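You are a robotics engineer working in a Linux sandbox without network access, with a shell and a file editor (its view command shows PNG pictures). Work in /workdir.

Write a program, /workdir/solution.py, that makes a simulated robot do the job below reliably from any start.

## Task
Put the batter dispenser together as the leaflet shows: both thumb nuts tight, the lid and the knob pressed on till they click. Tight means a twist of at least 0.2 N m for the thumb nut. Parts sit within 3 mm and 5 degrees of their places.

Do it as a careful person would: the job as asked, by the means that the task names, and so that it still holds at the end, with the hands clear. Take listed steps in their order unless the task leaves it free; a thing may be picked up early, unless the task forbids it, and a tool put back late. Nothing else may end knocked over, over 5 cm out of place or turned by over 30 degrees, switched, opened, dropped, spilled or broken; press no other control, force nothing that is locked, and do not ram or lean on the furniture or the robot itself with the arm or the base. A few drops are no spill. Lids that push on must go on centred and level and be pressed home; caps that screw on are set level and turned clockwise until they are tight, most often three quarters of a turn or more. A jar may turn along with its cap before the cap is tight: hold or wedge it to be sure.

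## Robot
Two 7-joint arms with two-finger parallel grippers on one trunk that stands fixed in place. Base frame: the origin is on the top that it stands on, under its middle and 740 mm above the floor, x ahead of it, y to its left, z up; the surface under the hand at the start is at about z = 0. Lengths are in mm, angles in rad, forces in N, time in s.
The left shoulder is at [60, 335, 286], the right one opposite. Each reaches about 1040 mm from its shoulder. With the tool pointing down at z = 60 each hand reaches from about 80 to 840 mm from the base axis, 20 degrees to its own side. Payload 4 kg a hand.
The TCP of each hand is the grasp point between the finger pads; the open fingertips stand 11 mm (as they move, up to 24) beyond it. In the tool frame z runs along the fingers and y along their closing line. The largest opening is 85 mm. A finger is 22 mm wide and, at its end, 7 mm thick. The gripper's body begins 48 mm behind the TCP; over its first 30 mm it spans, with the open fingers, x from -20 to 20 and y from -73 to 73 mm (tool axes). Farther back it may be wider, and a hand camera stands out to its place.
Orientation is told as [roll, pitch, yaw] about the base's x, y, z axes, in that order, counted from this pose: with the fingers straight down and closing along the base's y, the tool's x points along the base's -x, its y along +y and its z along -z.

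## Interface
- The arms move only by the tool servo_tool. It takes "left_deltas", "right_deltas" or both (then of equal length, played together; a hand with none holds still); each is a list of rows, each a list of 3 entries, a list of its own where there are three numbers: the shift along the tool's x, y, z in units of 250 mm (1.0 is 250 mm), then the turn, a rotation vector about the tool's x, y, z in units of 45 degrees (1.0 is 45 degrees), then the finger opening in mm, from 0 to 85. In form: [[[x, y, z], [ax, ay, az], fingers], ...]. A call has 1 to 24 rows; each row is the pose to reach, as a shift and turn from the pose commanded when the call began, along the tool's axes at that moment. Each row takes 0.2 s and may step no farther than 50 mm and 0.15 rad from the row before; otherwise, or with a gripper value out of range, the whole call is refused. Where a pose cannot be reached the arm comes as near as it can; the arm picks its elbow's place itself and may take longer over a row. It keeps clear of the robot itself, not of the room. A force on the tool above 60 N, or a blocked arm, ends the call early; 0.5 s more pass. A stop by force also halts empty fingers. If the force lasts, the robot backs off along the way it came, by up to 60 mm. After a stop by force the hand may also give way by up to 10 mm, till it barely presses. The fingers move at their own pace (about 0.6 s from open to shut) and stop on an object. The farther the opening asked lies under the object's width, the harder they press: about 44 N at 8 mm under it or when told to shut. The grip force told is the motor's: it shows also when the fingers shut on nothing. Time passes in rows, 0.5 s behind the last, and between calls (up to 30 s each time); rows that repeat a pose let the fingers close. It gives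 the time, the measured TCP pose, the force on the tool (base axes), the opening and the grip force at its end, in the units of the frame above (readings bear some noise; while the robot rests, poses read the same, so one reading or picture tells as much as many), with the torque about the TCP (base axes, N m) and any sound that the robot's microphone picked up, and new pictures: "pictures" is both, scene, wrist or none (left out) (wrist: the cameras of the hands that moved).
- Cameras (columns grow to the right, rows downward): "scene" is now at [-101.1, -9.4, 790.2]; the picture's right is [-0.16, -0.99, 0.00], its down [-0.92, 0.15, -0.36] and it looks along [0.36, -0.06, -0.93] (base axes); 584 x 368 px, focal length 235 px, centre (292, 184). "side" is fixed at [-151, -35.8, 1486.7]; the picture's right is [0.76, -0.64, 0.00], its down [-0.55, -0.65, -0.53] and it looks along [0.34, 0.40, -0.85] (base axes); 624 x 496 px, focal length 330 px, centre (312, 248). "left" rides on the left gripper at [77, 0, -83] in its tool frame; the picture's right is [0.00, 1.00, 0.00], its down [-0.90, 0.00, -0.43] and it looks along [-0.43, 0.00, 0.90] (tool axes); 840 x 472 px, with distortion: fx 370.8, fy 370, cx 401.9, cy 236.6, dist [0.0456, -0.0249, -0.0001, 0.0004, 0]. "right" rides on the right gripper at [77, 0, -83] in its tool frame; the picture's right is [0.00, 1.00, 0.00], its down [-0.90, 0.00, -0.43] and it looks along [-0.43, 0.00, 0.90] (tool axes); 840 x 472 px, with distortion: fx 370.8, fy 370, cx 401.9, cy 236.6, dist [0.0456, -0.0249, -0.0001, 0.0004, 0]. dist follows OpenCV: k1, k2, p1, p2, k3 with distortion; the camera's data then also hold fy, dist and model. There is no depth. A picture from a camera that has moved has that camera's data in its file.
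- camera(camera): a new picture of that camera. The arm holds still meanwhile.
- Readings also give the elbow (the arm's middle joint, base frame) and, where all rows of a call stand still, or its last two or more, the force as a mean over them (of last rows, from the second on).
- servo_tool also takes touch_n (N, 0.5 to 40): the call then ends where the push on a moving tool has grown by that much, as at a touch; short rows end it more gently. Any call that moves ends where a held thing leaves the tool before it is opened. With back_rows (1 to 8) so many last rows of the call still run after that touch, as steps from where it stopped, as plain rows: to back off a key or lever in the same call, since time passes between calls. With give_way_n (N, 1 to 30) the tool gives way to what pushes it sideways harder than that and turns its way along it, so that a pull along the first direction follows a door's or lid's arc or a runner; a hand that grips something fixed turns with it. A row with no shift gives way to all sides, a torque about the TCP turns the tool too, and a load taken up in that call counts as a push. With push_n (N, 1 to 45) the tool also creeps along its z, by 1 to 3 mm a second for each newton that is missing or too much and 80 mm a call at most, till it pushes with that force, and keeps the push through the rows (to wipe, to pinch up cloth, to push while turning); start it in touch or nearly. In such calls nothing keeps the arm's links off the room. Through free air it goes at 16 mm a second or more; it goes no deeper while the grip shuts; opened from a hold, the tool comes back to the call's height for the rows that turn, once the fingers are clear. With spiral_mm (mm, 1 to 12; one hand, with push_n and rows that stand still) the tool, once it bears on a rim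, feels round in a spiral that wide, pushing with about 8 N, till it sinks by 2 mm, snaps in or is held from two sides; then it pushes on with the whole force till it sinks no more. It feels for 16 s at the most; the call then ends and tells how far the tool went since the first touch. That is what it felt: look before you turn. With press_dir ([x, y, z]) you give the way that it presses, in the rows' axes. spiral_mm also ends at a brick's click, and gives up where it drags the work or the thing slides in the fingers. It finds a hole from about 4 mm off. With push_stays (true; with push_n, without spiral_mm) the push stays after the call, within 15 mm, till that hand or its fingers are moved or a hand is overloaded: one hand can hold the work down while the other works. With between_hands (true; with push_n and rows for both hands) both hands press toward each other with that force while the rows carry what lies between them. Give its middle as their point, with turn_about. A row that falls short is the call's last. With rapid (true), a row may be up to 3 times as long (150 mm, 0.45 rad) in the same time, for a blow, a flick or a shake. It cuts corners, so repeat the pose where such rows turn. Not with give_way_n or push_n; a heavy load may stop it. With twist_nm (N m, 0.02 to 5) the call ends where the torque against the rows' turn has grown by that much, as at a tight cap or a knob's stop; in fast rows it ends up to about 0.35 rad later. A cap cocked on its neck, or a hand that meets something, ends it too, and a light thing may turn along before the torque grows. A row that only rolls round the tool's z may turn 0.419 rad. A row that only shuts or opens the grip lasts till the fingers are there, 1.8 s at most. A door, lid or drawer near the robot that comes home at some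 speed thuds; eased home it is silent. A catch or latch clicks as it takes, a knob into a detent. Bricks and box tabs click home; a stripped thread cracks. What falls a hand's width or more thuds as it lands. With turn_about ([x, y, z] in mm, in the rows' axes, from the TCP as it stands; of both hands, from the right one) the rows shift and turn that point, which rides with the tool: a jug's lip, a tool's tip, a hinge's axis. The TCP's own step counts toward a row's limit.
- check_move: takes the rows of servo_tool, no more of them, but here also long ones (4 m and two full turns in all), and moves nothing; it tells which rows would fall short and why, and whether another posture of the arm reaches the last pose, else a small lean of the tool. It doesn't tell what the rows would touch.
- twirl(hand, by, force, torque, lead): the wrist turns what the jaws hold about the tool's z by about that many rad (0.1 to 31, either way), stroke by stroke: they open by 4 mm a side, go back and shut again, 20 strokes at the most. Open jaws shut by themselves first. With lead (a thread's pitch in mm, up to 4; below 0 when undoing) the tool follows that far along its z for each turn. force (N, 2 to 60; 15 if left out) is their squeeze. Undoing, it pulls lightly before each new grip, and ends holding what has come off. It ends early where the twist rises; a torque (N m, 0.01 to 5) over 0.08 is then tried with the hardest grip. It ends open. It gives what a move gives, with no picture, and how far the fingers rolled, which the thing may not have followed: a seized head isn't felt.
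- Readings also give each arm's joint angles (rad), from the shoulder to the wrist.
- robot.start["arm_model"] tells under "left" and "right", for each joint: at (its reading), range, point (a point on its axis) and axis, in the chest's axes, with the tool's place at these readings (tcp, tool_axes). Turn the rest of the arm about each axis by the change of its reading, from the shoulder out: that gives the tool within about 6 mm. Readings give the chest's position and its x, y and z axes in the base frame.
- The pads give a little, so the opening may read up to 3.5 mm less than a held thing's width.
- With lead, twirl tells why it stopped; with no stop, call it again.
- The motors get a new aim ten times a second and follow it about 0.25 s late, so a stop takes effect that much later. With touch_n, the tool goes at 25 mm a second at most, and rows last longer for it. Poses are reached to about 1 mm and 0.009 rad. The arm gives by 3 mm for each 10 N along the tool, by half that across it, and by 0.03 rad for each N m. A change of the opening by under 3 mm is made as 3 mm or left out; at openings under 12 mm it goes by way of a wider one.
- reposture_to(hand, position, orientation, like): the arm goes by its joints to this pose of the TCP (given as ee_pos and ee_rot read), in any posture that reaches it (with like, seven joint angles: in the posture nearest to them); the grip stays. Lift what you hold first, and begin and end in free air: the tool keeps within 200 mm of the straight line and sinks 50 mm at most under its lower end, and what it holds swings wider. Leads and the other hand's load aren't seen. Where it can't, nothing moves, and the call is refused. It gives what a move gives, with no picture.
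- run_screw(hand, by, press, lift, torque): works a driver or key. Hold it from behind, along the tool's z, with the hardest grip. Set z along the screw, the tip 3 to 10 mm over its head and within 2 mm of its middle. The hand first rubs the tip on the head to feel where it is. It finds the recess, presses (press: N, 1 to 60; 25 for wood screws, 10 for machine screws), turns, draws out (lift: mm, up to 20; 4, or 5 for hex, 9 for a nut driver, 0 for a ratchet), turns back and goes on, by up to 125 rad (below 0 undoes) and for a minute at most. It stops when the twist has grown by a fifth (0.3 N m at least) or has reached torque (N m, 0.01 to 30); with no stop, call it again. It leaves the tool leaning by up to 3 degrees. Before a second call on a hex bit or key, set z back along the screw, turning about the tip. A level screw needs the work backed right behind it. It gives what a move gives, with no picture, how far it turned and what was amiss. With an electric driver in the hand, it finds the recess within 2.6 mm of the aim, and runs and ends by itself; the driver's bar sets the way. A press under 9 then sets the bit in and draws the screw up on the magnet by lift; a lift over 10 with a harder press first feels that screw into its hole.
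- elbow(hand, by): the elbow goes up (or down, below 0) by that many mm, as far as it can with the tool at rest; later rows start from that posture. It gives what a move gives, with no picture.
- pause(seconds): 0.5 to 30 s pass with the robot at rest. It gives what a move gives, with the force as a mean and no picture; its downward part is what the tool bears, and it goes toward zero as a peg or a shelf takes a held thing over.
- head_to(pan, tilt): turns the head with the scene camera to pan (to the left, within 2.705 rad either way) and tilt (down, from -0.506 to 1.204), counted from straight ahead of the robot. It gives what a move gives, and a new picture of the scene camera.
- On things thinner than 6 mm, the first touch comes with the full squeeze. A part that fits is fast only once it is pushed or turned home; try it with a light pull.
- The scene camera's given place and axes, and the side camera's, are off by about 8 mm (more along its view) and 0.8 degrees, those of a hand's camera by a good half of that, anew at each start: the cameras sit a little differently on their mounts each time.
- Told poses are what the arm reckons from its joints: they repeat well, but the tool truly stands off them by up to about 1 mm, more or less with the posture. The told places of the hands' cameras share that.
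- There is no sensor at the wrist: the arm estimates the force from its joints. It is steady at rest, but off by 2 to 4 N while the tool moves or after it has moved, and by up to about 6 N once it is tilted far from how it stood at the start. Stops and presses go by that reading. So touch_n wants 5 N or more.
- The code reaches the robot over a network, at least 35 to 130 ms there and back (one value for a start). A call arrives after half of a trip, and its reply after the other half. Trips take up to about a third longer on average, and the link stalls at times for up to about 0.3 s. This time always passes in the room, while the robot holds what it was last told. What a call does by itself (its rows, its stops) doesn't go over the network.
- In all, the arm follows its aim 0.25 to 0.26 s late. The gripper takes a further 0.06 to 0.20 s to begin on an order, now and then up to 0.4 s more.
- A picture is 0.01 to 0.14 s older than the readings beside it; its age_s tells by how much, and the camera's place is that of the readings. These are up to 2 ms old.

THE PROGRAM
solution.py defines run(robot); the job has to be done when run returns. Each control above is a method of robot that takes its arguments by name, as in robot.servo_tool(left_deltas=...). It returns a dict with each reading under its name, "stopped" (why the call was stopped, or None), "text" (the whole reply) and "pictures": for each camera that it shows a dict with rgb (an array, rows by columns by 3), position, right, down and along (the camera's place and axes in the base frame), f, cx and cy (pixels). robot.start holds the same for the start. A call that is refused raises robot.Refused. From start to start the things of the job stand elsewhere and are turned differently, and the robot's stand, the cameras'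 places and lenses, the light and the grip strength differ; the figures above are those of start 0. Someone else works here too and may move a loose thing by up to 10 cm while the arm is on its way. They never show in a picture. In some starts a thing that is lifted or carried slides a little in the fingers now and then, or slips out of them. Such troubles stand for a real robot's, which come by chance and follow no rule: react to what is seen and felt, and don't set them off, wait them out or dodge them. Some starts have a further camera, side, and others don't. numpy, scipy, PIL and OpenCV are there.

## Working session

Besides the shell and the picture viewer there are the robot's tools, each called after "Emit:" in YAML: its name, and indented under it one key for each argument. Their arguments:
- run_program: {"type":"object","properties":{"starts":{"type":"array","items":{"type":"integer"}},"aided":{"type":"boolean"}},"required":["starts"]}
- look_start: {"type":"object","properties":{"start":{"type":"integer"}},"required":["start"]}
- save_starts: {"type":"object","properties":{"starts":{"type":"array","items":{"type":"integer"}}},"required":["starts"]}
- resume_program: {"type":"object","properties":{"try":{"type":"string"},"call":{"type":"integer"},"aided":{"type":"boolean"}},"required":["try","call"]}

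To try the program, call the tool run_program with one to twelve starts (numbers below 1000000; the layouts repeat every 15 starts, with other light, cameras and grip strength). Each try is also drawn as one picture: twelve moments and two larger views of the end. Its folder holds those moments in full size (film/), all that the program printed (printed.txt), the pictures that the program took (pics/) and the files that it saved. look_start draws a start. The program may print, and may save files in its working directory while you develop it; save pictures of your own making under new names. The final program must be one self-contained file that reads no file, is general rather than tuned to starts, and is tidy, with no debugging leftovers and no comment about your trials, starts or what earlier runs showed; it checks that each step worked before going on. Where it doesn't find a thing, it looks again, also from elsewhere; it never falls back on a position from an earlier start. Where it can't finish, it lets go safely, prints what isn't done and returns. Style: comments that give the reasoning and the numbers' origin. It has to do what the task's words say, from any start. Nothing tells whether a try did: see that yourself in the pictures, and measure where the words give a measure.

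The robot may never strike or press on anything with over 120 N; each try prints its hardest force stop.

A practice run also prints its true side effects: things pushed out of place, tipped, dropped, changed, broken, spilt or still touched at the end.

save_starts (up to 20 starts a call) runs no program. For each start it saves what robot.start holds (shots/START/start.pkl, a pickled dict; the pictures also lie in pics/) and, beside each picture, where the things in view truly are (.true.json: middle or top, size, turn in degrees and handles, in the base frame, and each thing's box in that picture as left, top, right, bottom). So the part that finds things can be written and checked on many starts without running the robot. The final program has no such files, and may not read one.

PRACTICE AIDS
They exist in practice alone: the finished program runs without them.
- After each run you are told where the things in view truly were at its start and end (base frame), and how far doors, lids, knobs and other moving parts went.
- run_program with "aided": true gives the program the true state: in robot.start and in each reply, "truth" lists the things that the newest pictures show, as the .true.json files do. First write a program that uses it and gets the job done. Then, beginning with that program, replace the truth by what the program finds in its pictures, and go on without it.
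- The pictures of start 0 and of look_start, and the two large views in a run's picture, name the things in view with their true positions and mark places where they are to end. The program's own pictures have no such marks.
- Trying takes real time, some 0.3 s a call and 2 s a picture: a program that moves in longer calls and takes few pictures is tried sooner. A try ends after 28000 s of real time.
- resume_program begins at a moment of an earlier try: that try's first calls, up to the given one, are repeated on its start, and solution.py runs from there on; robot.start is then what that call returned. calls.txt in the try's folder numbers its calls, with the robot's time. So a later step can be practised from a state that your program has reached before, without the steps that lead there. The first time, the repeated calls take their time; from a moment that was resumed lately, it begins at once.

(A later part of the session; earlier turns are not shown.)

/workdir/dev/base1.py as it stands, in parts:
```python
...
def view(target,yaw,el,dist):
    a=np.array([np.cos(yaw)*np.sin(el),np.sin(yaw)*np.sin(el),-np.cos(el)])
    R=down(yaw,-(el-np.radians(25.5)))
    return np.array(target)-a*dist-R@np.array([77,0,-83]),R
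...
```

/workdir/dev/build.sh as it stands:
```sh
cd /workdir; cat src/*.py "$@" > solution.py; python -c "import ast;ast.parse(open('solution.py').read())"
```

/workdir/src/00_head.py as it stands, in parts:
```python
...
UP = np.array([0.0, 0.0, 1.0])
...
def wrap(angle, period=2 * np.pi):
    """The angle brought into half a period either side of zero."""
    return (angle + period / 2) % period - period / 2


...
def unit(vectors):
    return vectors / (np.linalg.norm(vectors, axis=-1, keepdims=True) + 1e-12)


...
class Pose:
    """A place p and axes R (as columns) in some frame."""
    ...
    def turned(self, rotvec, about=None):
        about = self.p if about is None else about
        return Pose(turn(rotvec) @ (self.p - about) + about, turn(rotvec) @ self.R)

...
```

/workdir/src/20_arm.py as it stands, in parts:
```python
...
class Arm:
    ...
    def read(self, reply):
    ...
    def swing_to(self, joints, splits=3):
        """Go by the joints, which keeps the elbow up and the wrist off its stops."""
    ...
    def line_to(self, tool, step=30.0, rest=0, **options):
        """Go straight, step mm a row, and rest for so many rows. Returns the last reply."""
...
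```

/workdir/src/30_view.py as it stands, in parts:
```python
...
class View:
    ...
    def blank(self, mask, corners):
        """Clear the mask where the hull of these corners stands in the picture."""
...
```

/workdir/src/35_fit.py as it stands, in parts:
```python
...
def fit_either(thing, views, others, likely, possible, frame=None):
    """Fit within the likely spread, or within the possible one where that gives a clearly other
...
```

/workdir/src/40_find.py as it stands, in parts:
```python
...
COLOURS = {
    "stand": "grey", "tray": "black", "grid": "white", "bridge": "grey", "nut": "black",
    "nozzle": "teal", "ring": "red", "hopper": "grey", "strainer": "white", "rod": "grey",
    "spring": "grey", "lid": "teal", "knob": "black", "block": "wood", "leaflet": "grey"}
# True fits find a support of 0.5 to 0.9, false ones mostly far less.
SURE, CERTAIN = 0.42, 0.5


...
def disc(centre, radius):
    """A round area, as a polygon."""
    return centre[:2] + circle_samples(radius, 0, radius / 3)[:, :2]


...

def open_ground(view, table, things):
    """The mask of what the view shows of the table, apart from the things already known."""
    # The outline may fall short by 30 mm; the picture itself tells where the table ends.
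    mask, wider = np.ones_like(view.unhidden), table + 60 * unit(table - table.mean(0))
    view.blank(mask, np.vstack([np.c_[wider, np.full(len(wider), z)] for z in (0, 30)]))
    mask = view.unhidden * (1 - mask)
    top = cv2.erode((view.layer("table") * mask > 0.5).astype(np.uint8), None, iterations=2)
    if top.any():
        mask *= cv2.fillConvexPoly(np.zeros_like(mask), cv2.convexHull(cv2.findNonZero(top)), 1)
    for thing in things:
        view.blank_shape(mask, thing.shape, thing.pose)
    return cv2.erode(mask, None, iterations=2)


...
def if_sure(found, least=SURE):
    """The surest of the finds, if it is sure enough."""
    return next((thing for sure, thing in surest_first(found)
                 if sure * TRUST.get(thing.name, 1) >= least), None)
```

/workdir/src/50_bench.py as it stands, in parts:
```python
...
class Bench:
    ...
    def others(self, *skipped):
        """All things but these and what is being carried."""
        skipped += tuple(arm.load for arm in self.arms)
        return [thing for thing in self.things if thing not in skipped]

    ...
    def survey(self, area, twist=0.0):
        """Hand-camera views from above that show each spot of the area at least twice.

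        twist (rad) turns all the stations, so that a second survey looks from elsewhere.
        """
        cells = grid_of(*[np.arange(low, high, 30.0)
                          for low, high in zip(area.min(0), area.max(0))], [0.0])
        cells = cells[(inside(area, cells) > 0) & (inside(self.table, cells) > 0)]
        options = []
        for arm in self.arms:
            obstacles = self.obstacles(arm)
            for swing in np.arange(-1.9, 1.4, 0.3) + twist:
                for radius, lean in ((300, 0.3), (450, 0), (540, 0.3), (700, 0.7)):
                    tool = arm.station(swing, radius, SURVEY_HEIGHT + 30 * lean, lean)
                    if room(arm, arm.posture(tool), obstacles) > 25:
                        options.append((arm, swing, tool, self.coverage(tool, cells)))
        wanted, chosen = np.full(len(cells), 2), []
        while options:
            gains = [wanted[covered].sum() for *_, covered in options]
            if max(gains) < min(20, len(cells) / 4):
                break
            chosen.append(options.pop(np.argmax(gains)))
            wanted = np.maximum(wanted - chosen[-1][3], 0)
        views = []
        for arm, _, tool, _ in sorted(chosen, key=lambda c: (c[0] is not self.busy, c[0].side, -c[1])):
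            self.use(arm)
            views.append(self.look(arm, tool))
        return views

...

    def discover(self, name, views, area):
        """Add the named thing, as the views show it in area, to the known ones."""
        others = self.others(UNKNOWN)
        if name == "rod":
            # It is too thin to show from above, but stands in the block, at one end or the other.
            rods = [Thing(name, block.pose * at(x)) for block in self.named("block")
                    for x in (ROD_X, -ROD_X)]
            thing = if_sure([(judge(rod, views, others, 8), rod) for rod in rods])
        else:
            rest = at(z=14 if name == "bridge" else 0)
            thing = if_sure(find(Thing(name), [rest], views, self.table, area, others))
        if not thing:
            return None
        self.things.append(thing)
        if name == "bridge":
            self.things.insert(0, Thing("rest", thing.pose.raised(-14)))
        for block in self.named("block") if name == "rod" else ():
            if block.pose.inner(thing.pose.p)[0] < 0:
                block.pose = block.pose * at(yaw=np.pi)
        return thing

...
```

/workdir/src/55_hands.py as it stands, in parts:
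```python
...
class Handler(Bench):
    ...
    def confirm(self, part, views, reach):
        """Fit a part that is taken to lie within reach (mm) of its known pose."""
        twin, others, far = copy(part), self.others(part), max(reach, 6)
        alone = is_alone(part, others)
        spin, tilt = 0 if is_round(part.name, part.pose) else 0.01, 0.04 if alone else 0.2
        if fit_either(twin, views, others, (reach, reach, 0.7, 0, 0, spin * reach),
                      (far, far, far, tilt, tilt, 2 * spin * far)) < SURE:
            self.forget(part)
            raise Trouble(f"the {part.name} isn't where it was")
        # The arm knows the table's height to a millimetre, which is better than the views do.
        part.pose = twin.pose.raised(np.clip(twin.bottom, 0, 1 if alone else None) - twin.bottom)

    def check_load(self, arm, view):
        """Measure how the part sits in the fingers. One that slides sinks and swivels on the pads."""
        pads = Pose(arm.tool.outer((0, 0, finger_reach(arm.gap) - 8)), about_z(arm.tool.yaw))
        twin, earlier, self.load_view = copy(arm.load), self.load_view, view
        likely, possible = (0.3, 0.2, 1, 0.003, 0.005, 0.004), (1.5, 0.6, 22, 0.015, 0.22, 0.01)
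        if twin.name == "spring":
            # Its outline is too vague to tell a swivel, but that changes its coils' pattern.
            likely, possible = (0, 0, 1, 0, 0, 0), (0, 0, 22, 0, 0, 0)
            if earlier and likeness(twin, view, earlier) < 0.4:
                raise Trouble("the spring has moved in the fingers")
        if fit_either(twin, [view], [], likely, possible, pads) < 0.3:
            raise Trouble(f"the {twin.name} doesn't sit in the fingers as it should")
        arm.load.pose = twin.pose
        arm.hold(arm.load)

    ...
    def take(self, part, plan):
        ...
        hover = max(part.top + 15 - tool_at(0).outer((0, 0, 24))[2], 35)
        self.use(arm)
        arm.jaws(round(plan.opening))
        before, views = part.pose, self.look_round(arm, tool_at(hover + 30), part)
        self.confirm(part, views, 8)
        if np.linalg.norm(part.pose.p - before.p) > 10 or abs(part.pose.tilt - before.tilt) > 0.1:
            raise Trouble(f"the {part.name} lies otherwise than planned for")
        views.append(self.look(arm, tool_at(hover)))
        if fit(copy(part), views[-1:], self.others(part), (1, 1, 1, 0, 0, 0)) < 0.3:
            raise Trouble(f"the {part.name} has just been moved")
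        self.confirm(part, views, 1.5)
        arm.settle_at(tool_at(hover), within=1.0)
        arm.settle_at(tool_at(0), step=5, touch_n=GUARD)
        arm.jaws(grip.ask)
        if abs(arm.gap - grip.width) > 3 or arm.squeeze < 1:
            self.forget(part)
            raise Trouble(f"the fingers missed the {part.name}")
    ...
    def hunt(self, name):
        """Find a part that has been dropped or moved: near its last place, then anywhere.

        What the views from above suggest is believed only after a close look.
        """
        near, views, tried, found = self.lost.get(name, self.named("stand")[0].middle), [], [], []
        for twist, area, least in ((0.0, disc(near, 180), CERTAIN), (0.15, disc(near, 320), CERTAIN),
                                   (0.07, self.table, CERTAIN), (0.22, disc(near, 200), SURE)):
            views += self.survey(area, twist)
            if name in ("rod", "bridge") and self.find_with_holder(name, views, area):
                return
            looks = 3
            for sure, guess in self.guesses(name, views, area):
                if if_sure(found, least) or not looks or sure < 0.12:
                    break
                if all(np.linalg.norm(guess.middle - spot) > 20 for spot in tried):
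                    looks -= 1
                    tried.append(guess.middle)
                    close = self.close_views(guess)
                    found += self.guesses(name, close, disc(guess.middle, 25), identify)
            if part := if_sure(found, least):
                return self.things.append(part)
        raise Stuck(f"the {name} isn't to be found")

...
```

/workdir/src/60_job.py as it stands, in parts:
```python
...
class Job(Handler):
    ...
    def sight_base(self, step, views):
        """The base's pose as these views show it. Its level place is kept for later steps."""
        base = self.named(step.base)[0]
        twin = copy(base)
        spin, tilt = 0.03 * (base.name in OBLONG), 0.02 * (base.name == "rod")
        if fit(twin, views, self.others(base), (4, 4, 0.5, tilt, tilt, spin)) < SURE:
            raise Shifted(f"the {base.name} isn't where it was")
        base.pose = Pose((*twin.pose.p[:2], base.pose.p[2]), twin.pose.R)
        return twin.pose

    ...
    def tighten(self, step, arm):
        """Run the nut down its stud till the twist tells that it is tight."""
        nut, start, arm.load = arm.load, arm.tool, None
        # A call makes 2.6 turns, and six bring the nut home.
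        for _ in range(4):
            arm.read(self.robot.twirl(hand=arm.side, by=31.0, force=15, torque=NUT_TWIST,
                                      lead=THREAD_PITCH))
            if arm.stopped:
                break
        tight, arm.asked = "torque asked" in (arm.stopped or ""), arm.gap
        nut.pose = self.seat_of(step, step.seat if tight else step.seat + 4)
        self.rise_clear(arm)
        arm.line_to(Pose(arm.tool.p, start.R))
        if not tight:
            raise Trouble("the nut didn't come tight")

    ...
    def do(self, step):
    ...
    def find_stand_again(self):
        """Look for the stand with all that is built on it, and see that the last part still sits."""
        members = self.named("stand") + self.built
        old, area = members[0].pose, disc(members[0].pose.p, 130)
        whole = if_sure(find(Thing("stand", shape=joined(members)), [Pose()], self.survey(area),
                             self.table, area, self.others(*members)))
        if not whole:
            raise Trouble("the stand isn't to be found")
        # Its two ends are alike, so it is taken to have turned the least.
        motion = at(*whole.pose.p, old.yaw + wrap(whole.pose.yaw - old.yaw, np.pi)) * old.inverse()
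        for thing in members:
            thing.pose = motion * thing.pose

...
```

```bash
cd /workdir; cp -r src dev/src_049; python3 - <<'E'
import glob
def sub(f,a,b):
    s=open(f).read(); assert s.count(a)==1,(f,a,s.count(a)); open(f,'w').write(s.replace(a,b))
F={f.split('/')[-1][:2]:f for f in glob.glob('src/*.py')}
sub(F['40'],'''# True fits find a support of 0.5 to 0.9, false ones mostly far less.
SURE, CERTAIN = 0.42, 0.5
''','''# True fits find a support of 0.5 to 0.9, and down to 0.37 in dim light. A bare spot gives under
# 0.2, so LIKELY does where a thing is expected; the best of many wrong spots gives more.
LIKELY, SURE, CERTAIN = 0.32, 0.42, 0.5
LOOKALIKES = ("nut", "knob", "spring")  # small and plain: fittings and print can pass for them
''')
sub(F['40'],'''def open_ground(view, table, things):
    """The mask of what the view shows of the table, apart from the things already known."""
    # The outline may fall short by 30 mm; the picture itself tells where the table ends.
    mask, wider = np.ones_like(view.unhidden), table + 60 * unit(table - table.mean(0))
    view.blank(mask, np.vstack([np.c_[wider, np.full(len(wider), z)] for z in (0, 30)]))
''','''def widened(table):
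    """All that may be table: the head camera's error shifts the outline by up to 50 mm."""
    return table + 60 * sum(unit(table - np.roll(table, by, 0)) for by in (1, -1))


def open_ground(view, table, things):
    """The mask of what the view shows of the table, apart from the things already known."""
    mask = np.ones_like(view.unhidden)
    view.blank(mask, np.vstack([np.c_[widened(table), np.full(4, z)] for z in (0, 30)]))
''')
sub(F['40'],'''    mask = view.unhidden * (1 - mask)
''','''    mask = view.unhidden * (1 - mask)
    # The picture itself tells where the table ends.
''')
sub(F['50'],'''    def discover(self, name, views, area):''','''    def discover(self, name, views, area, least=SURE):''')
sub(F['50'],'''for rod in rods])
''','''for rod in rods], least)
''')
sub(F['50'],'''views, self.table, area, others))''','''views, self.table, area, others), least)''')
sub(F['50'],'''        views = []
        for twist in (0.0, 0.15, 0.07):
            views += self.survey(self.table, twist)
            missing = [name for name in missing if not self.discover(name, views, self.table)]
''','''        views, area = [], widened(self.table)
        # Once all the table has been seen six times over, the best place for a thing will do.
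        for twist, least in ((0.0, SURE), (0.15, SURE), (0.07, LIKELY)):
            views += self.survey(area, twist)
            missing = [name for name in missing if not self.discover(
                name, views, area, SURE if name in LOOKALIKES else least)]
''')
sub(F['55'],'''        if fit_either(twin, views, others, (reach, reach, 0.7, 0, 0, spin * reach),
                      (far, far, far, tilt, tilt, 2 * spin * far)) < SURE:
''','''        support = fit_either(twin, views, others, (reach, reach, 0.7, 0, 0, spin * reach),
                             (far, far, far, tilt, tilt, 2 * spin * far))
        if not if_sure([(support, twin)], LIKELY):
''')
sub(F['55'],'''possible, pads) < 0.3:''','''possible, pads) < LIKELY:''')
sub(F['55'],'''(1, 1, 1, 0, 0, 0)) < 0.3:''','''(1, 1, 1, 0, 0, 0)) < LIKELY:''')
sub(F['55'],'''        for twist, area, least in ((0.0, disc(near, 180), CERTAIN), (0.15, disc(near, 320), CERTAIN),
                                   (0.07, self.table, CERTAIN), (0.22, disc(near, 200), SURE)):
''','''        # Less proof is needed for the parts that have a colour to themselves.
        first, last = (SURE, LIKELY) if COLOURS[name] in ("teal", "red") else (CERTAIN, SURE)
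        for twist, area, least in ((0.0, disc(near, 180), first), (0.15, disc(near, 320), first),
                                   (0.07, widened(self.table), first),
                                   (0.22, disc(near, 200), last)):
''')
sub(F['60'],'''(4, 4, 0.5, tilt, tilt, spin)) < SURE:''','''(4, 4, 0.5, tilt, tilt, spin)) < LIKELY:''')
sub(F['60'],'''self.table, area, self.others(*members)))''','''self.table, area, self.others(*members)), LIKELY)''')
sub(F['60'],'''        nut, start, arm.load = arm.load, arm.tool, None
''','''        nut, roll, arm.load = arm.load, arm.joints[6], None
''')
sub(F['60'],'''        arm.line_to(Pose(arm.tool.p, start.R))
''','''        arm.swing_to(np.r_[arm.joints[:6], roll])  # the strokes may leave the wrist near its stop
''')
E
sed -n '/def hunt/,/def find_with/p' src/55_hands.py; cat dev/rec.py | head -120; awk '$2=="twirl"||p{print; p=($2=="twirl")?3:p-1}' runs/051_start130/trace.txt | cut -c1-200
```

```text
    def hunt(self, name):
        """Find a part that has been dropped or moved: near its last place, then anywhere.

        What the views from above suggest is believed only after a close look.
        """
        near, views, tried, found = self.lost.get(name, self.named("stand")[0].middle), [], [], []
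        # Less proof is needed for the parts that have a colour to themselves.
        first, last = (SURE, LIKELY) if COLOURS[name] in ("teal", "red") else (CERTAIN, SURE)
        for twist, area, least in ((0.0, disc(near, 180), first), (0.15, disc(near, 320), first),
                                   (0.07, widened(self.table), first),
                                   (0.22, disc(near, 200), last)):
            views += self.survey(area, twist)
            if name in ("rod", "bridge") and self.find_with_holder(name, views, area):
                return
            looks = 3
            for sure, guess in self.guesses(name, views, area):
                if if_sure(found, least) or not looks or sure < 0.12:
                    break
                if all(np.linalg.norm(guess.middle - spot) > 20 for spot in tried):
                    looks -= 1
                    tried.append(guess.middle)
                    close = self.close_views(guess)
                    found += self.guesses(name, close, disc(guess.middle, 25), identify)
            if part := if_sure(found, least):
                return self.things.append(part)
        raise Stuck(f"the {name} isn't to be found")

    def find_with_holder(self, name, views, area):


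# ---- development recorder
import pickle, time, traceback, sys, base64
DIAG=open('diag.txt','w')
TRACE=open('trace.txt','w')
def diag(*a): print(*a,file=DIAG,flush=True)
TRUE_NAMES={'dispenser stand':'stand','drip tray':'tray','drip grid':'grid','bridge plate':'bridge','nozzle':'nozzle','seal ring':'ring','hopper':'hopper','strainer':'strainer','valve rod':'rod','spring':'spring','thumb nut':'nut','hopper lid':'lid','lift knob':'knob','leaflet':'leaflet','drying block':'block','wooden rest':'rest'}
class Recorder:
    def __init__(s, robot):
        s._r=robot; s.start=robot.start; s.Refused=robot.Refused; s.log=[]; s.n=0; s.last=dict(robot.start); s.truth=[]; s.tag=''
    def __getattr__(s,name):
        f=getattr(s._r,name)
        def call(**kw):
            try: d=f(**kw)
            except s.Refused as e: diag('   [%d] REFUSED'%s.n,name,str(e)[:150],np.round(kw.get('like',0),2)); raise
            s.n+=1
            if d.get('pictures'): s.truth=d.get('truth') or []
            s.last.update({k:v for k,v in d.items() if k not in('pictures','truth')})
            side='left' if 'left_deltas' in kw or kw.get('hand')=='left' else 'right'
            print(s.n,name,side[0],s.tag,d['t'],*[d[side+k] for k in('_ee_pos','_ee_rot','_joint angles','_contact_force','_finger_gap')],file=TRACE,flush=True)
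            for l in d['text'].split('\n'):
                if not l.startswith(('t:','stops so far','left_','right_','chest','head pan','left joints','right joints','truth')) and l.strip():
                    diag('   [%d] NOTE'%s.n,l.split('; the commanded')[0][:200],'| z',d[side+'_ee_pos'][2],'F',d[side+'_contact_force'],'M',d[side+'_moment'],'gap',d[side+'_finger_gap'])
            for cam,p in (d.get('pictures') or {}).items():
                q=dict(p); q['png']=cv2.imencode('.png',q.pop('rgb'))[1]
                job=s.__dict__.get('job')
                s.log.append(dict(n=s.n,cam=cam,pic=q,truth=d.get('truth'),tag=s.tag,state=job and state_of(job),read={k:v for k,v in s.last.items() if k not in('pictures','text','arm_model','truth')}))
            return d
        return call
    def save(s): pickle.dump(s.log,open('log.pkl','wb'))
def state_of(job):
    T=[t for t in job.things if t is not UNKNOWN]
    return dict(things=[(t.name,t.pose.p.tolist(),t.pose.R.tolist(),t.loose) for t in T],built=[T.index(t) for t in job.built if t in T],table=None if job.table is None else job.table.tolist(),
        mounts={a.side:a.mount.tolist() for a in job.arms},tuned=[a.side for a in job.tuned],busy=job.busy and job.busy.side,load={a.side:T.index(a.load) for a in job.arms if a.load in T})
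def restore(job,st):
    job.things=[]
    for n,p,R,l in st['things']:
        job.things.append(Thing(n,Pose(p,R))); job.things[-1].loose=l
    job.built=[job.things[i] for i in st['built']]; job.table=np.array(st['table'])
    for a in job.arms:
        a.mount[:]=st['mounts'][a.side]
        if a.side in st['tuned']: job.tuned.append(a)
        if a.side==st['busy']: job.busy=a
172 twirl r tighten 388.8 [378.9, -148.6, 118.3] [0.0, 0.005, -0.225] [1.316, 0.67, 1.199, 2.072, -0.784, 0.963, -3.054] [-0.5, -1.4, -0.4] 36.0
173 twirl r tighten 448.1 [378.7, -148.8, 115.8] [0.01, -0.003, -0.221] [1.299, 0.648, 1.162, 2.086, -0.78, 0.923, -3.056] [-1.7, 0.1, 0.0] 36.0
174 twirl r tighten 500.6 [378.3, -148.9, 114.4] [-0.005, -0.023, 1.079] [1.065, 0.48, 0.754, 2.096, -0.511, 0.728, -2.044] [-2.8, -1.4, -0.7] 36.4
175 servo_tool r tighten 502.1 [378.1, -149.6, 151.0] [-0.007, -0.025, 1.079] [1.124, 0.407, 0.819, 2.049, -0.419, 0.829, -2.126] [-1.2, -2.2, 0.7] 36.4
176 servo_tool r tighten 507.1 [378.2, -148.5, 150.7] [0.002, -0.004, -2.671] [0.63, 0.347, 0.147, 2.005, -0.068, 0.798, 0.026] [-1.7, -0.5, 2.3] 36.4
177 servo_tool r check_seated 508.6 [313.1, -132.1, 161.0] [0.002, -0.004, -2.671] [0.759, 0.241, 0.119, 2.122, -0.037, 0.784, -0.147] [-2.0, -1.2, 0.3] 36.4
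205 twirl r tighten 613.1 [372.0, -312.9, 118.4] [-0.002, 0.007, -1.093] [1.019, 0.963, 1.686, 2.236, -1.012, 1.297, -3.063] [-0.8, -0.7, 1.9] 38.9
206 twirl r tighten 685.9 [371.6, -312.6, 115.4] [0.014, 0.011, -1.093] [1.012, 0.93, 1.655, 2.255, -1.021, 1.251, -3.058] [-1.5, -1.6, 1.3] 38.9
207 twirl r tighten 724.7 [371.3, -312.9, 114.2] [-0.003, -0.021, 0.605] [0.895, 0.524, 1.171, 2.262, -0.73, 0.785, -1.759] [-1.9, -1.0, 0.8] 38.9
208 servo_tool r tighten 726.2 [371.6, -312.6, 151.2] [-0.003, -0.023, 0.606] [1.012, 0.45, 1.297, 2.21, -0.597, 0.876, -1.876] [-1.5, -1.7, 0.2] 38.9
209 servo_tool r tighten 731.0 [371.8, -313.0, 150.8] [0.0, -0.013, 3.103] [0.538, 0.274, 0.599, 2.169, -0.222, 0.77, 0.168] [-0.9, -0.7, 0.5] 38.9
210 servo_tool r check_seated 732.4 [322.8, -265.9, 160.6] [0.0, 0.007, 3.101] [0.747, 0.141, 0.574, 2.283, -0.113, 0.738, -0.134] [-1.7, -1.8, 3.0] 38.9
```

```bash
cd /workdir; python3 - <<'E'
import glob
def sub(f,a,b):
    s=open(f).read(); assert s.count(a)==1,(f,a,s.count(a)); open(f,'w').write(s.replace(a,b))
F={f.split('/')[-1][:2]:f for f in glob.glob('src/*.py')}
sub(F['60'],'''        nut, roll, arm.load = arm.load, arm.joints[6], None
''','''        nut, start, roll, arm.load = arm.load, arm.tool, arm.joints[6], None
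''')
sub(F['60'],'''        arm.swing_to(np.r_[arm.joints[:6], roll])  # the strokes may leave the wrist near its stop
''','''        # The strokes wind the wrist up, at times by over half a turn: unwind it in two halves.
        wound = arm.mirror * (arm.joints[6] - roll)
        wound += wrap(start.yaw - arm.tool.yaw - wound)
        arm.line_to(arm.tool.turned(UP * wound / 2))
        arm.line_to(Pose(arm.tool.p, start.R))
''')
E
python3 - <<'E'
# how far the elbow and upper arm come down while twirling, and the unwinding angle, in the logged runs
exec(open('/workdir/dev/lib.py').read())
import re,ast
for f in sorted(glob.glob('/workdir/runs/0[45]*/trace.txt'))[-14:]:
    L=[l for l in open(f)]; out=[]
    P=lambda l:[np.array(ast.literal_eval(x)) for x in re.findall(r'\[[^\]]*\]',l)]
    for i,l in enumerate(L):
        if ' twirl ' in l and ' twirl ' not in L[i-1]: s=P(L[i-1]); zs=[]
        if ' twirl ' in l: zs.append(286+420.8*np.cos(P(l)[2][1]))
        if ' twirl ' in l and ' twirl ' not in L[i+1]:
            m=1 if l.split()[2]=='l' else -1; e=P(L[i+1]); w=m*(e[2][6]-s[2][6]); w2=w+wrap(s[1][2]-e[1][2]-w)
            out.append('%s roll0 %.1f joint %.1f total %.1f elbow z %d'%(l.split()[2],s[2][6],w,w2,min(zs)))
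    print(f.split('/')[-2],' | '.join(out))
E
sh dev/build.sh dev/rec.py dev/main.py
```

```text
047_start105 l roll0 -0.0 joint 2.2 total 2.8 elbow z 581 | l roll0 0.1 joint 2.0 total 2.7 elbow z 560
047_start106 l roll0 0.1 joint 1.9 total 2.5 elbow z 570 | l roll0 -0.1 joint 2.0 total 2.6 elbow z 564
047_start107 l roll0 0.1 joint 1.9 total 2.4 elbow z 571 | l roll0 -0.1 joint 2.1 total 2.8 elbow z 561
047_start108 l roll0 0.0 joint 2.1 total 2.5 elbow z 550 | l roll0 -0.2 joint 2.1 total 2.7 elbow z 580
047_start109 l roll0 0.1 joint 2.1 total 2.7 elbow z 571 | l roll0 -0.1 joint 2.1 total 2.7 elbow z 563
047_start110 l roll0 -0.0 joint 2.2 total 2.7 elbow z 577 | l roll0 0.1 joint 2.1 total 2.8 elbow z 573
048_start111 l roll0 -0.0 joint 2.0 total 2.6 elbow z 579 | l roll0 -0.1 joint 1.8 total 2.4 elbow z 549
048_start112 r roll0 0.0 joint 0.6 total 0.6 elbow z 553 | l roll0 -0.0 joint 2.1 total 2.7 elbow z 583
048_start113 l roll0 -0.1 joint 2.1 total 2.7 elbow z 589 | l roll0 0.0 joint 2.0 total 2.7 elbow z 570
048_start114 l roll0 0.0 joint 2.0 total 2.6 elbow z 578 | l roll0 0.1 joint 2.3 total 3.1 elbow z 547
048_start115 r roll0 -0.0 joint 2.2 total 2.7 elbow z 620 | r roll0 -0.1 joint 1.7 total 2.4 elbow z 531
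048_start116 l roll0 -0.0 joint 2.0 total 2.5 elbow z 588 | l roll0 0.1 joint 2.0 total 2.7 elbow z 580
051_start118 l roll0 -0.1 joint 2.2 total 2.7 elbow z 563 | r roll0 0.1 joint 0.5 total 0.5 elbow z 504
051_start130 r roll0 -0.1 joint 2.1 total 2.5 elbow z 615 | r roll0 -0.1 joint 1.8 total 2.5 elbow z 526
```

Emit:
run_program:
  starts: [118,130,135,136,137,138,139,140,141,142,143,144]
  aided: true

```text
start 118: the program ran to its end; ended at 1337 s after 499 calls; force stops 0; side effects: none; picture: runs/052_start118/film.png
truly, at the start (base frame, mm): dispenser stand middle [408.0, 198.0, 48.0], turned 130.0 degrees; drip tray middle [567.0, 260.0, 9.0], turned 46.0 degrees; drip grid middle [709.0, 383.0, 14.0], turned -141.0 degrees; bridge plate middle [521.0, 396.0, 18.0], turned 56.0 degrees; nozzle middle [401.0, 31.0, 30.0], turned 155.0 degrees; seal ring middle [675.0, 264.0, 4.0], turned 148.0 degrees; hopper middle [168.0, 213.0, 50.0], turned 48.0 degrees; strainer middle [193.0, -133.0, 14.0], turned 120.0 degrees; valve rod middle [365.0, -50.0, 72.0], turned 18.0 degrees; spring middle [295.0, 81.0, 16.0], turned 11.0 degrees; thumb nut middle [614.0, 188.0, 9.0], turned 93.0 degrees; thumb nut middle [623.0, 66.0, 9.0], turned 87.0 degrees; hopper lid middle [137.0, 28.0, 17.0], turned 54.0 degrees; lift knob middle [840.0, 372.0, 14.0], turned -14.0 degrees; leaflet middle [317.0, 467.0, 133.0], turned 38.0 degrees; wooden rest middle [521.0, 396.0, 7.0], turned 56.0 degrees
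truly, at the end (base frame, mm): dispenser stand middle [407.0, 197.0, 48.0], turned 131.0 degrees; drip tray middle [408.0, 197.0, 25.0], turned -49.0 degrees; drip grid middle [409.0, 196.0, 34.0], turned 131.0 degrees; bridge plate middle [407.0, 196.0, 82.0], turned -49.0 degrees; nozzle middle [408.0, 197.0, 90.0], turned -163.0 degrees; seal ring middle [408.0, 197.0, 100.0], turned 130.0 degrees; hopper middle [408.0, 196.0, 154.0], turned 32.0 degrees; strainer middle [408.0, 196.0, 168.0], turned 178.0 degrees; valve rod middle [408.0, 197.0, 178.0], turned 56.0 degrees; spring middle [410.0, 196.0, 203.0], turned 37.0 degrees; thumb nut middle [461.0, 135.0, 95.0], turned 74.0 degrees; thumb nut middle [354.0, 260.0, 95.0], turned 73.0 degrees; hopper lid middle [408.0, 196.0, 213.0], turned 63.0 degrees; lift knob middle [408.0, 197.0, 252.0], turned -33.0 degrees; leaflet middle [320.0, 463.0, 133.0], turned 39.0 degrees
ALL DONE
real 1667 cpu 118 MB 447

start 130: the program ran to its end; ended at 1370 s after 533 calls; force stops 0; side effects: none; picture: runs/052_start130/film.png
truly, at the start (base frame, mm): dispenser stand middle [375.0, -231.0, 48.0], turned 88.0 degrees; drip tray middle [536.0, -187.0, 9.0], turned 138.0 degrees; drip grid middle [476.0, -31.0, 14.0], turned -80.0 degrees; bridge plate middle [332.0, 56.0, 18.0], turned 81.0 degrees; nozzle middle [491.0, -374.0, 30.0], turned 72.0 degrees; seal ring middle [547.0, 150.0, 4.0], turned -142.0 degrees; hopper middle [315.0, -461.0, 50.0], turned 108.0 degrees; strainer middle [457.0, -540.0, 14.0], turned 80.0 degrees; valve rod middle [577.0, -388.0, 72.0], turned 95.0 degrees; spring middle [468.0, -680.0, 16.0], turned -86.0 degrees; thumb nut middle [616.0, -29.0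, 9.0], turned -106.0 degrees; thumb nut middle [446.0, 92.0, 9.0], turned -157.0 degrees; hopper lid middle [246.0, -594.0, 17.0], turned 15.0 degrees; lift knob middle [389.0, -81.0, 14.0], turned 85.0 degrees; drying block middle [581.0, -433.0, 15.0], turned 95.0 degrees; wooden rest middle [332.0, 56.0, 7.0], turned 81.0 degrees
truly, at the end (base frame, mm): dispenser stand middle [375.0, -231.0, 48.0], turned 88.0 degrees; drip tray middle [375.0, -230.0, 25.0], turned -92.0 degrees; drip grid middle [375.0, -230.0, 34.0], turned -92.0 degrees; bridge plate middle [376.0, -231.0, 82.0], turned 88.0 degrees; nozzle middle [376.0, -231.0, 90.0], turned 55.0 degrees; seal ring middle [376.0, -231.0, 100.0], turned 115.0 degrees; hopper middle [376.0, -231.0, 154.0], turned 162.0 degrees; strainer middle [376.0, -231.0, 168.0], turned 121.0 degrees; thumb nut middle [372.0, -313.0, 95.0], turned -157.0 degrees; thumb nut middle [379.0, -149.0, 95.0], turned 170.0 degrees; hopper lid middle [376.0, -231.0, 213.0], turned 97.0 degrees; lift knob middle [375.0, -230.0, 252.0], turned 24.0 degrees
ring: the ring has just been moved; trying again
ring: the ring isn't where it was; trying again
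ALL DONE
real 1676 cpu 120 MB 359

start 135: the program ran to its end; ended at 1455 s after 534 calls; force stops 0; side effects: none; picture: runs/052_start135/film.png
truly, at the start (base frame, mm): dispenser stand middle [369.0, 147.0, 48.0], turned 42.0 degrees; drip tray middle [727.0, 371.0, 9.0], turned -114.0 degrees; drip grid middle [605.0, 223.0, 14.0], turned 43.0 degrees; bridge plate middle [529.0, 349.0, 18.0], turned 45.0 degrees; nozzle middle [230.0, 303.0, 30.0], turned 110.0 degrees; seal ring middle [603.0, 123.0, 4.0], turned -65.0 degrees; hopper middle [143.0, 106.0, 50.0], turned -136.0 degrees; strainer middle [234.0, -229.0, 14.0], turned 128.0 degrees; valve rod middle [340.0, -74.0, 72.0], turned 35.0 degrees; spring middle [212.0, -76.0, 16.0], turned -22.0 degrees; thumb nut middle [555.0, 273.0, 9.0], turned 77.0 degrees; thumb nut middle [534.0, 58.0, 9.0], turned 36.0 degrees; hopper lid middle [79.0, -95.0, 17.0], turned 161.0 degrees; lift knob middle [704.0, 186.0, 14.0], turned 10.0 degrees; leaflet middle [442.0, 546.0, 133.0], turned 44.0 degrees; drying block middle [303.0, -100.0, 15.0], turned 35.0 degrees
truly, at the end (base frame, mm): dispenser stand middle [369.0, 147.0, 48.0], turned 42.0 degrees; drip tray middle [369.0, 146.0, 25.0], turned -138.0 degrees; drip grid middle [369.0, 145.0, 34.0], turned 42.0 degrees; bridge plate middle [370.0, 146.0, 82.0], turned 42.0 degrees; nozzle middle [370.0, 146.0, 90.0], turned -139.0 degrees; seal ring middle [371.0, 146.0, 100.0], turned -32.0 degrees; hopper middle [370.0, 146.0, 154.0], turned -152.0 degrees; strainer middle [370.0, 146.0, 168.0], turned 174.0 degrees; thumb nut middle [430.0, 201.0, 95.0], turned 38.0 degrees; thumb nut middle [308.0, 92.0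, 95.0], turned -2.0 degrees; hopper lid middle [370.0, 146.0, 213.0], turned 153.0 degrees; lift knob middle [370.0, 146.0, 252.0], turned 3.0 degrees; leaflet middle [442.0, 546.0, 133.0], turned 44.0 degrees
knob: the knob has just been moved; trying again
knob: the knob isn't where it was; trying again
ALL DONE
real 1731 cpu 143 MB 465

start 136: the program ran to its end; ended at 1474 s after 573 calls; force stops 0; side effects: none; picture: runs/052_start136/film.png
truly, at the start (base frame, mm): dispenser stand middle [427.0, 160.0, 48.0], turned -137.0 degrees; drip tray middle [557.0, 283.0, 9.0], turned 43.0 degrees; drip grid middle [718.0, 328.0, 14.0], turned -29.0 degrees; bridge plate middle [580.0, 444.0, 18.0], turned 55.0 degrees; nozzle middle [165.0, -260.0, 30.0], turned -119.0 degrees; seal ring middle [780.0, 457.0, 4.0], turned -173.0 degrees; hopper middle [178.0, 255.0, 50.0], turned -179.0 degrees; strainer middle [200.0, -137.0, 14.0], turned -163.0 degrees; valve rod middle [401.0, -83.0, 72.0], turned 49.0 degrees; spring middle [288.0, 43.0, 16.0], turned 50.0 degrees; thumb nut middle [819.0, 324.0, 9.0], turned 118.0 degrees; thumb nut middle [513.0, 97.0, 9.0], turned -9.0 degrees; hopper lid middle [131.0, 38.0, 17.0], turned -61.0 degrees; lift knob middle [654.0, 393.0, 14.0], turned 79.0 degrees; leaflet middle [381.0, 531.0, 133.0], turned 54.0 degrees; drying block middle [371.0, -117.0, 15.0], turned 49.0 degrees
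truly, at the end (base frame, mm): dispenser stand middle [427.0, 160.0, 48.0], turned -137.0 degrees; drip tray middle [426.0, 161.0, 25.0], turned 43.0 degrees; drip grid middle [426.0, 161.0, 34.0], turned -137.0 degrees; bridge plate middle [427.0, 160.0, 82.0], turned 42.0 degrees; nozzle middle [428.0, 160.0, 90.0], turned -107.0 degrees; seal ring middle [428.0, 161.0, 100.0], turned 162.0 degrees; hopper middle [428.0, 160.0, 154.0], turned 173.0 degrees; strainer middle [428.0, 161.0, 168.0], turned -108.0 degrees; valve rod middle [428.0, 160.0, 178.0], turned 87.0 degrees; spring middle [427.0, 160.0, 203.0], turned 78.0 degrees; thumb nut middle [366.0, 105.0, 95.0], turned 63.0 degrees; thumb nut middle [487.0, 216.0, 95.0], turned -13.0 degrees; hopper lid middle [428.0, 160.0, 213.0], turned -32.0 degrees; lift knob middle [428.0, 160.0, 252.0], turned 92.0 degrees; leaflet middle [381.0, 531.0, 133.0], turned 54.0 degrees
grid: the grid isn't seated; trying again
nut: it left the fingers; trying again
ALL DONE
real 1760 cpu 133 MB 448

start 137: the simulator could not run this start; take another

start 138: the program ran to its end; ended at 1800 s after 699 calls; force stops 0; side effects: none; picture: runs/052_start138/film.png
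truly, at the start (base frame, mm): dispenser stand middle [403.0, 104.0, 48.0], turned -78.0 degrees; drip tray middle [663.0, 347.0, 9.0], turned 74.0 degrees; drip grid middle [677.0, 170.0, 14.0], turned -148.0 degrees; bridge plate middle [518.0, 401.0, 18.0], turned 36.0 degrees; nozzle middle [-37.0, -161.0, 30.0], turned -78.0 degrees; seal ring middle [771.0, 473.0, 4.0], turned 155.0 degrees; hopper middle [224.0, -27.0, 50.0], turned 151.0 degrees; strainer middle [147.0, -234.0, 14.0], turned -49.0 degrees; valve rod middle [348.0, -88.0, 72.0], turned 47.0 degrees; spring middle [147.0, -76.0, 16.0], turned 54.0 degrees; thumb nut middle [546.0, 164.0, 9.0], turned -159.0 degrees; thumb nut middle [781.0, 278.0, 9.0], turned 101.0 degrees; hopper lid middle [89.0, 95.0, 17.0], turned 61.0 degrees; lift knob middle [594.0, 267.0, 14.0], turned 12.0 degrees; leaflet middle [365.0, 506.0, 133.0], turned 38.0 degrees; drying block middle [317.0, -121.0, 15.0], turned 47.0 degrees
truly, at the end (base frame, mm): dispenser stand middle [402.0, 104.0, 48.0], turned -77.0 degrees; drip tray middle [402.0, 104.0, 25.0], turned -77.0 degrees; drip grid middle [403.0, 104.0, 34.0], turned 103.0 degrees; bridge plate middle [402.0, 104.0, 82.0], turned -78.0 degrees; nozzle middle [403.0, 103.0, 90.0], turned 79.0 degrees; seal ring middle [403.0, 103.0, 100.0], turned 130.0 degrees; hopper middle [403.0, 103.0, 154.0], turned -174.0 degrees; strainer middle [402.0, 103.0, 168.0], turned -68.0 degrees; valve rod middle [403.0, 103.0, 178.0], turned 73.0 degrees; thumb nut middle [420.0, 24.0, 95.0], turned 118.0 degrees; thumb nut middle [384.0, 184.0, 95.0], turned 77.0 degrees; hopper lid middle [403.0, 103.0, 213.0], turned 138.0 degrees; lift knob middle [403.0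, 103.0, 252.0], turned 142.0 degrees; leaflet middle [365.0, 506.0, 133.0], turned 38.0 degrees
bridge: it left the fingers; trying again
bridge: the bridge lies otherwise than planned for; trying again
bridge: it left the fingers; trying again
spring: it left the fingers; trying again
knob: the knob isn't where it was; trying again
knob: it left the fingers; trying again
ALL DONE
real 1967 cpu 177 MB 437

start 139: the simulator could not run this start; take another

start 140: the simulator could not run this start; take another

start 141: the program ran to its end; ended at 1501 s after 570 calls; force stops 0; side effects: none; picture: runs/052_start141/film.png
truly, at the start (base frame, mm): dispenser stand middle [330.0, 166.0, 48.0], turned 44.0 degrees; drip tray middle [493.0, 307.0, 9.0], turned 67.0 degrees; drip grid middle [718.0, 361.0, 14.0], turned 40.0 degrees; bridge plate middle [370.0, 432.0, 18.0], turned 47.0 degrees; nozzle middle [-36.0, -106.0, 30.0], turned -10.0 degrees; seal ring middle [544.0, 151.0, 4.0], turned 104.0 degrees; hopper middle [118.0, 156.0, 50.0], turned 64.0 degrees; strainer middle [49.0, -198.0, 14.0], turned 74.0 degrees; valve rod middle [286.0, -92.0, 72.0], turned 39.0 degrees; spring middle [357.0, 8.0, 16.0], turned 1.0 degrees; thumb nut middle [440.0, 108.0, 9.0], turned -3.0 degrees; thumb nut middle [511.0, 467.0, 9.0], turned 142.0 degrees; hopper lid middle [169.0, -46.0, 17.0], turned -44.0 degrees; lift knob middle [614.0, 353.0, 14.0], turned -45.0 degrees; leaflet middle [251.0, 529.0, 133.0], turned 45.0 degrees; wooden rest middle [370.0, 432.0, 7.0], turned 47.0 degrees
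truly, at the end (base frame, mm): dispenser stand middle [330.0, 166.0, 48.0], turned 44.0 degrees; drip tray middle [330.0, 166.0, 25.0], turned 44.0 degrees; drip grid middle [331.0, 167.0, 34.0], turned -136.0 degrees; bridge plate middle [331.0, 166.0, 82.0], turned 44.0 degrees; nozzle middle [331.0, 166.0, 90.0], turned 127.0 degrees; seal ring middle [331.0, 166.0, 100.0], turned 81.0 degrees; hopper middle [330.0, 166.0, 154.0], turned 44.0 degrees; strainer middle [330.0, 167.0, 168.0], turned -143.0 degrees; thumb nut middle [271.0, 109.0, 95.0], turned 51.0 degrees; hopper lid middle [330.0, 166.0, 213.0], turned 29.0 degrees; lift knob middle [330.0, 166.0, 252.0], turned -107.0 degrees; leaflet middle [251.0, 529.0, 133.0], turned 45.0 degrees
grid: it left the fingers; trying again
nozzle: the nozzle lies otherwise than planned for; trying again
lid: it left the fingers; trying again
ALL DONE
real 1785 cpu 129 MB 442

start 142: the program ran to its end; ended at 1568 s after 621 calls; force stops 0; side effects: none; picture: runs/052_start142/film.png
truly, at the start (base frame, mm): dispenser stand middle [459.0, 143.0, 48.0], turned 119.0 degrees; drip tray middle [560.0, 257.0, 9.0], turned -48.0 degrees; drip grid middle [723.0, 418.0, 14.0], turned -140.0 degrees; bridge plate middle [546.0, 460.0, 18.0], turned 44.0 degrees; nozzle middle [243.0, -132.0, 30.0], turned 143.0 degrees; seal ring middle [659.0, 165.0, 4.0], turned 45.0 degrees; hopper middle [236.0, 52.0, 50.0], turned 79.0 degrees; strainer middle [157.0, -250.0, 14.0], turned 171.0 degrees; valve rod middle [414.0, -36.0, 72.0], turned 30.0 degrees; spring middle [169.0, -93.0, 16.0], turned 88.0 degrees; thumb nut middle [329.0, 252.0, 9.0], turned 38.0 degrees; thumb nut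 middle [716.0, 239.0, 9.0], turned -81.0 degrees; hopper lid middle [143.0, 161.0, 17.0], turned 164.0 degrees; lift knob middle [851.0, 357.0, 14.0], turned -5.0 degrees; leaflet middle [350.0, 525.0, 133.0], turned 39.0 degrees; drying block middle [375.0, -59.0, 15.0], turned 30.0 degrees
truly, at the end (base frame, mm): dispenser stand middle [459.0, 142.0, 48.0], turned 119.0 degrees; drip tray middle [459.0, 142.0, 25.0], turned -61.0 degrees; drip grid middle [459.0, 143.0, 34.0], turned 119.0 degrees; bridge plate middle [459.0, 142.0, 82.0], turned -61.0 degrees; nozzle middle [460.0, 141.0, 90.0], turned -174.0 degrees; seal ring middle [460.0, 141.0, 100.0], turned 10.0 degrees; hopper middle [460.0, 141.0, 154.0], turned 105.0 degrees; strainer middle [460.0, 142.0, 168.0], turned 170.0 degrees; thumb nut middle [498.0, 70.0, 95.0], turned -58.0 degrees; thumb nut middle [420.0, 214.0, 95.0], turned -104.0 degrees; hopper lid middle [460.0, 141.0, 213.0], turned 112.0 degrees; lift knob middle [460.0, 142.0, 252.0], turned -33.0 degrees; leaflet middle [350.0, 525.0, 133.0], turned 39.0 degrees
knob: the knob has just been moved; trying again
knob: the knob isn't where it was; trying again
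ALL DONE
real 1821 cpu 161 MB 610

start 143: the program ran to its end; ended at 1407 s after 526 calls; force stops 0; side effects: none; picture: runs/052_start143/film.png
truly, at the start (base frame, mm): dispenser stand middle [386.0, 203.0, 48.0], turned 55.0 degrees; drip tray middle [588.0, 269.0, 9.0], turned -29.0 degrees; drip grid middle [717.0, 467.0, 14.0], turned -131.0 degrees; bridge plate middle [519.0, 496.0, 18.0], turned 70.0 degrees; nozzle middle [93.0, 215.0, 30.0], turned -87.0 degrees; seal ring middle [524.0, 157.0, 4.0], turned -12.0 degrees; hopper middle [206.0, 298.0, 50.0], turned -45.0 degrees; strainer middle [85.0, -98.0, 14.0], turned 89.0 degrees; valve rod middle [334.0, -35.0, 72.0], turned 43.0 degrees; spring middle [228.0, 92.0, 16.0], turned 148.0 degrees; thumb nut middle [562.0, 374.0, 9.0], turned -62.0 degrees; thumb nut middle [304.0, 53.0, 9.0], turned 55.0 degrees; hopper lid middle [158.0, 33.0, 17.0], turned 143.0 degrees; lift knob middle [736.0, 329.0, 14.0], turned 180.0 degrees; leaflet middle [335.0, 591.0, 133.0], turned 50.0 degrees; drying block middle [302.0, -65.0, 15.0], turned 43.0 degrees
truly, at the end (base frame, mm): dispenser stand middle [385.0, 203.0, 48.0], turned 55.0 degrees; drip tray middle [384.0, 203.0, 25.0], turned 55.0 degrees; drip grid middle [385.0, 203.0, 34.0], turned -125.0 degrees; bridge plate middle [386.0, 204.0, 82.0], turned 55.0 degrees; nozzle middle [385.0, 204.0, 90.0], turned -47.0 degrees; seal ring middle [385.0, 205.0, 100.0], turned -22.0 degrees; hopper middle [384.0, 204.0, 154.0], turned -37.0 degrees; strainer middle [385.0, 204.0, 168.0], turned -170.0 degrees; valve rod middle [384.0, 204.0, 178.0], turned 70.0 degrees; spring middle [385.0, 205.0, 203.0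], turned 52.0 degrees; thumb nut middle [432.0, 271.0, 95.0], turned -92.0 degrees; thumb nut middle [338.0, 136.0, 95.0], turned 148.0 degrees; hopper lid middle [384.0, 204.0, 213.0], turned 171.0 degrees; lift knob middle [384.0, 204.0, 252.0], turned 99.0 degrees; leaflet middle [335.0, 591.0, 133.0], turned 50.0 degrees
ALL DONE
real 1723 cpu 123 MB 437

start 144: the program ran to its end; ended at 1329 s after 502 calls; force stops 0; side effects: none; picture: runs/052_start144/film.png
truly, at the start (base frame, mm): dispenser stand middle [382.0, 182.0, 48.0], turned 45.0 degrees; drip tray middle [593.0, 206.0, 9.0], turned 37.0 degrees; drip grid middle [832.0, 361.0, 14.0], turned 24.0 degrees; bridge plate middle [525.0, 403.0, 18.0], turned 31.0 degrees; nozzle middle [260.0, 5.0, 30.0], turned 143.0 degrees; seal ring middle [707.0, 242.0, 4.0], turned 13.0 degrees; hopper middle [191.0, 98.0, 50.0], turned -71.0 degrees; strainer middle [55.0, -176.0, 14.0], turned -162.0 degrees; valve rod middle [386.0, -36.0, 72.0], turned 32.0 degrees; spring middle [498.0, 32.0, 16.0], turned 25.0 degrees; thumb nut middle [512.0, 86.0, 9.0], turned 25.0 degrees; thumb nut middle [485.0, -27.0, 9.0], turned -61.0 degrees; hopper lid middle [139.0, -46.0, 17.0], turned -43.0 degrees; lift knob middle [751.0, 503.0, 14.0], turned -65.0 degrees; drying block middle [348.0, -60.0, 15.0], turned 32.0 degrees; leaflet middle [389.0, 570.0, 133.0], turned 52.0 degrees
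truly, at the end (base frame, mm): dispenser stand middle [382.0, 182.0, 48.0], turned 45.0 degrees; drip tray middle [382.0, 182.0, 25.0], turned 46.0 degrees; drip grid middle [383.0, 181.0, 34.0], turned 45.0 degrees; bridge plate middle [383.0, 182.0, 82.0], turned 45.0 degrees; nozzle middle [383.0, 181.0, 90.0], turned 174.0 degrees; seal ring middle [383.0, 181.0, 100.0], turned -1.0 degrees; hopper middle [383.0, 181.0, 154.0], turned -37.0 degrees; strainer middle [383.0, 182.0, 168.0], turned 9.0 degrees; valve rod middle [383.0, 181.0, 178.0], turned 46.0 degrees; spring middle [384.0, 181.0, 203.0], turned 26.0 degrees; thumb nut middle [440.0, 240.0, 95.0], turned 43.0 degrees; thumb nut middle [324.0, 123.0, 95.0], turned -61.0 degrees; hopper lid middle [383.0, 181.0, 213.0], turned -91.0 degrees; lift knob middle [384.0, 181.0, 252.0], turned -93.0 degrees; leaflet middle [389.0, 570.0, 133.0], turned 52.0 degrees
ALL DONE
real 1646 cpu 122 MB 460
```

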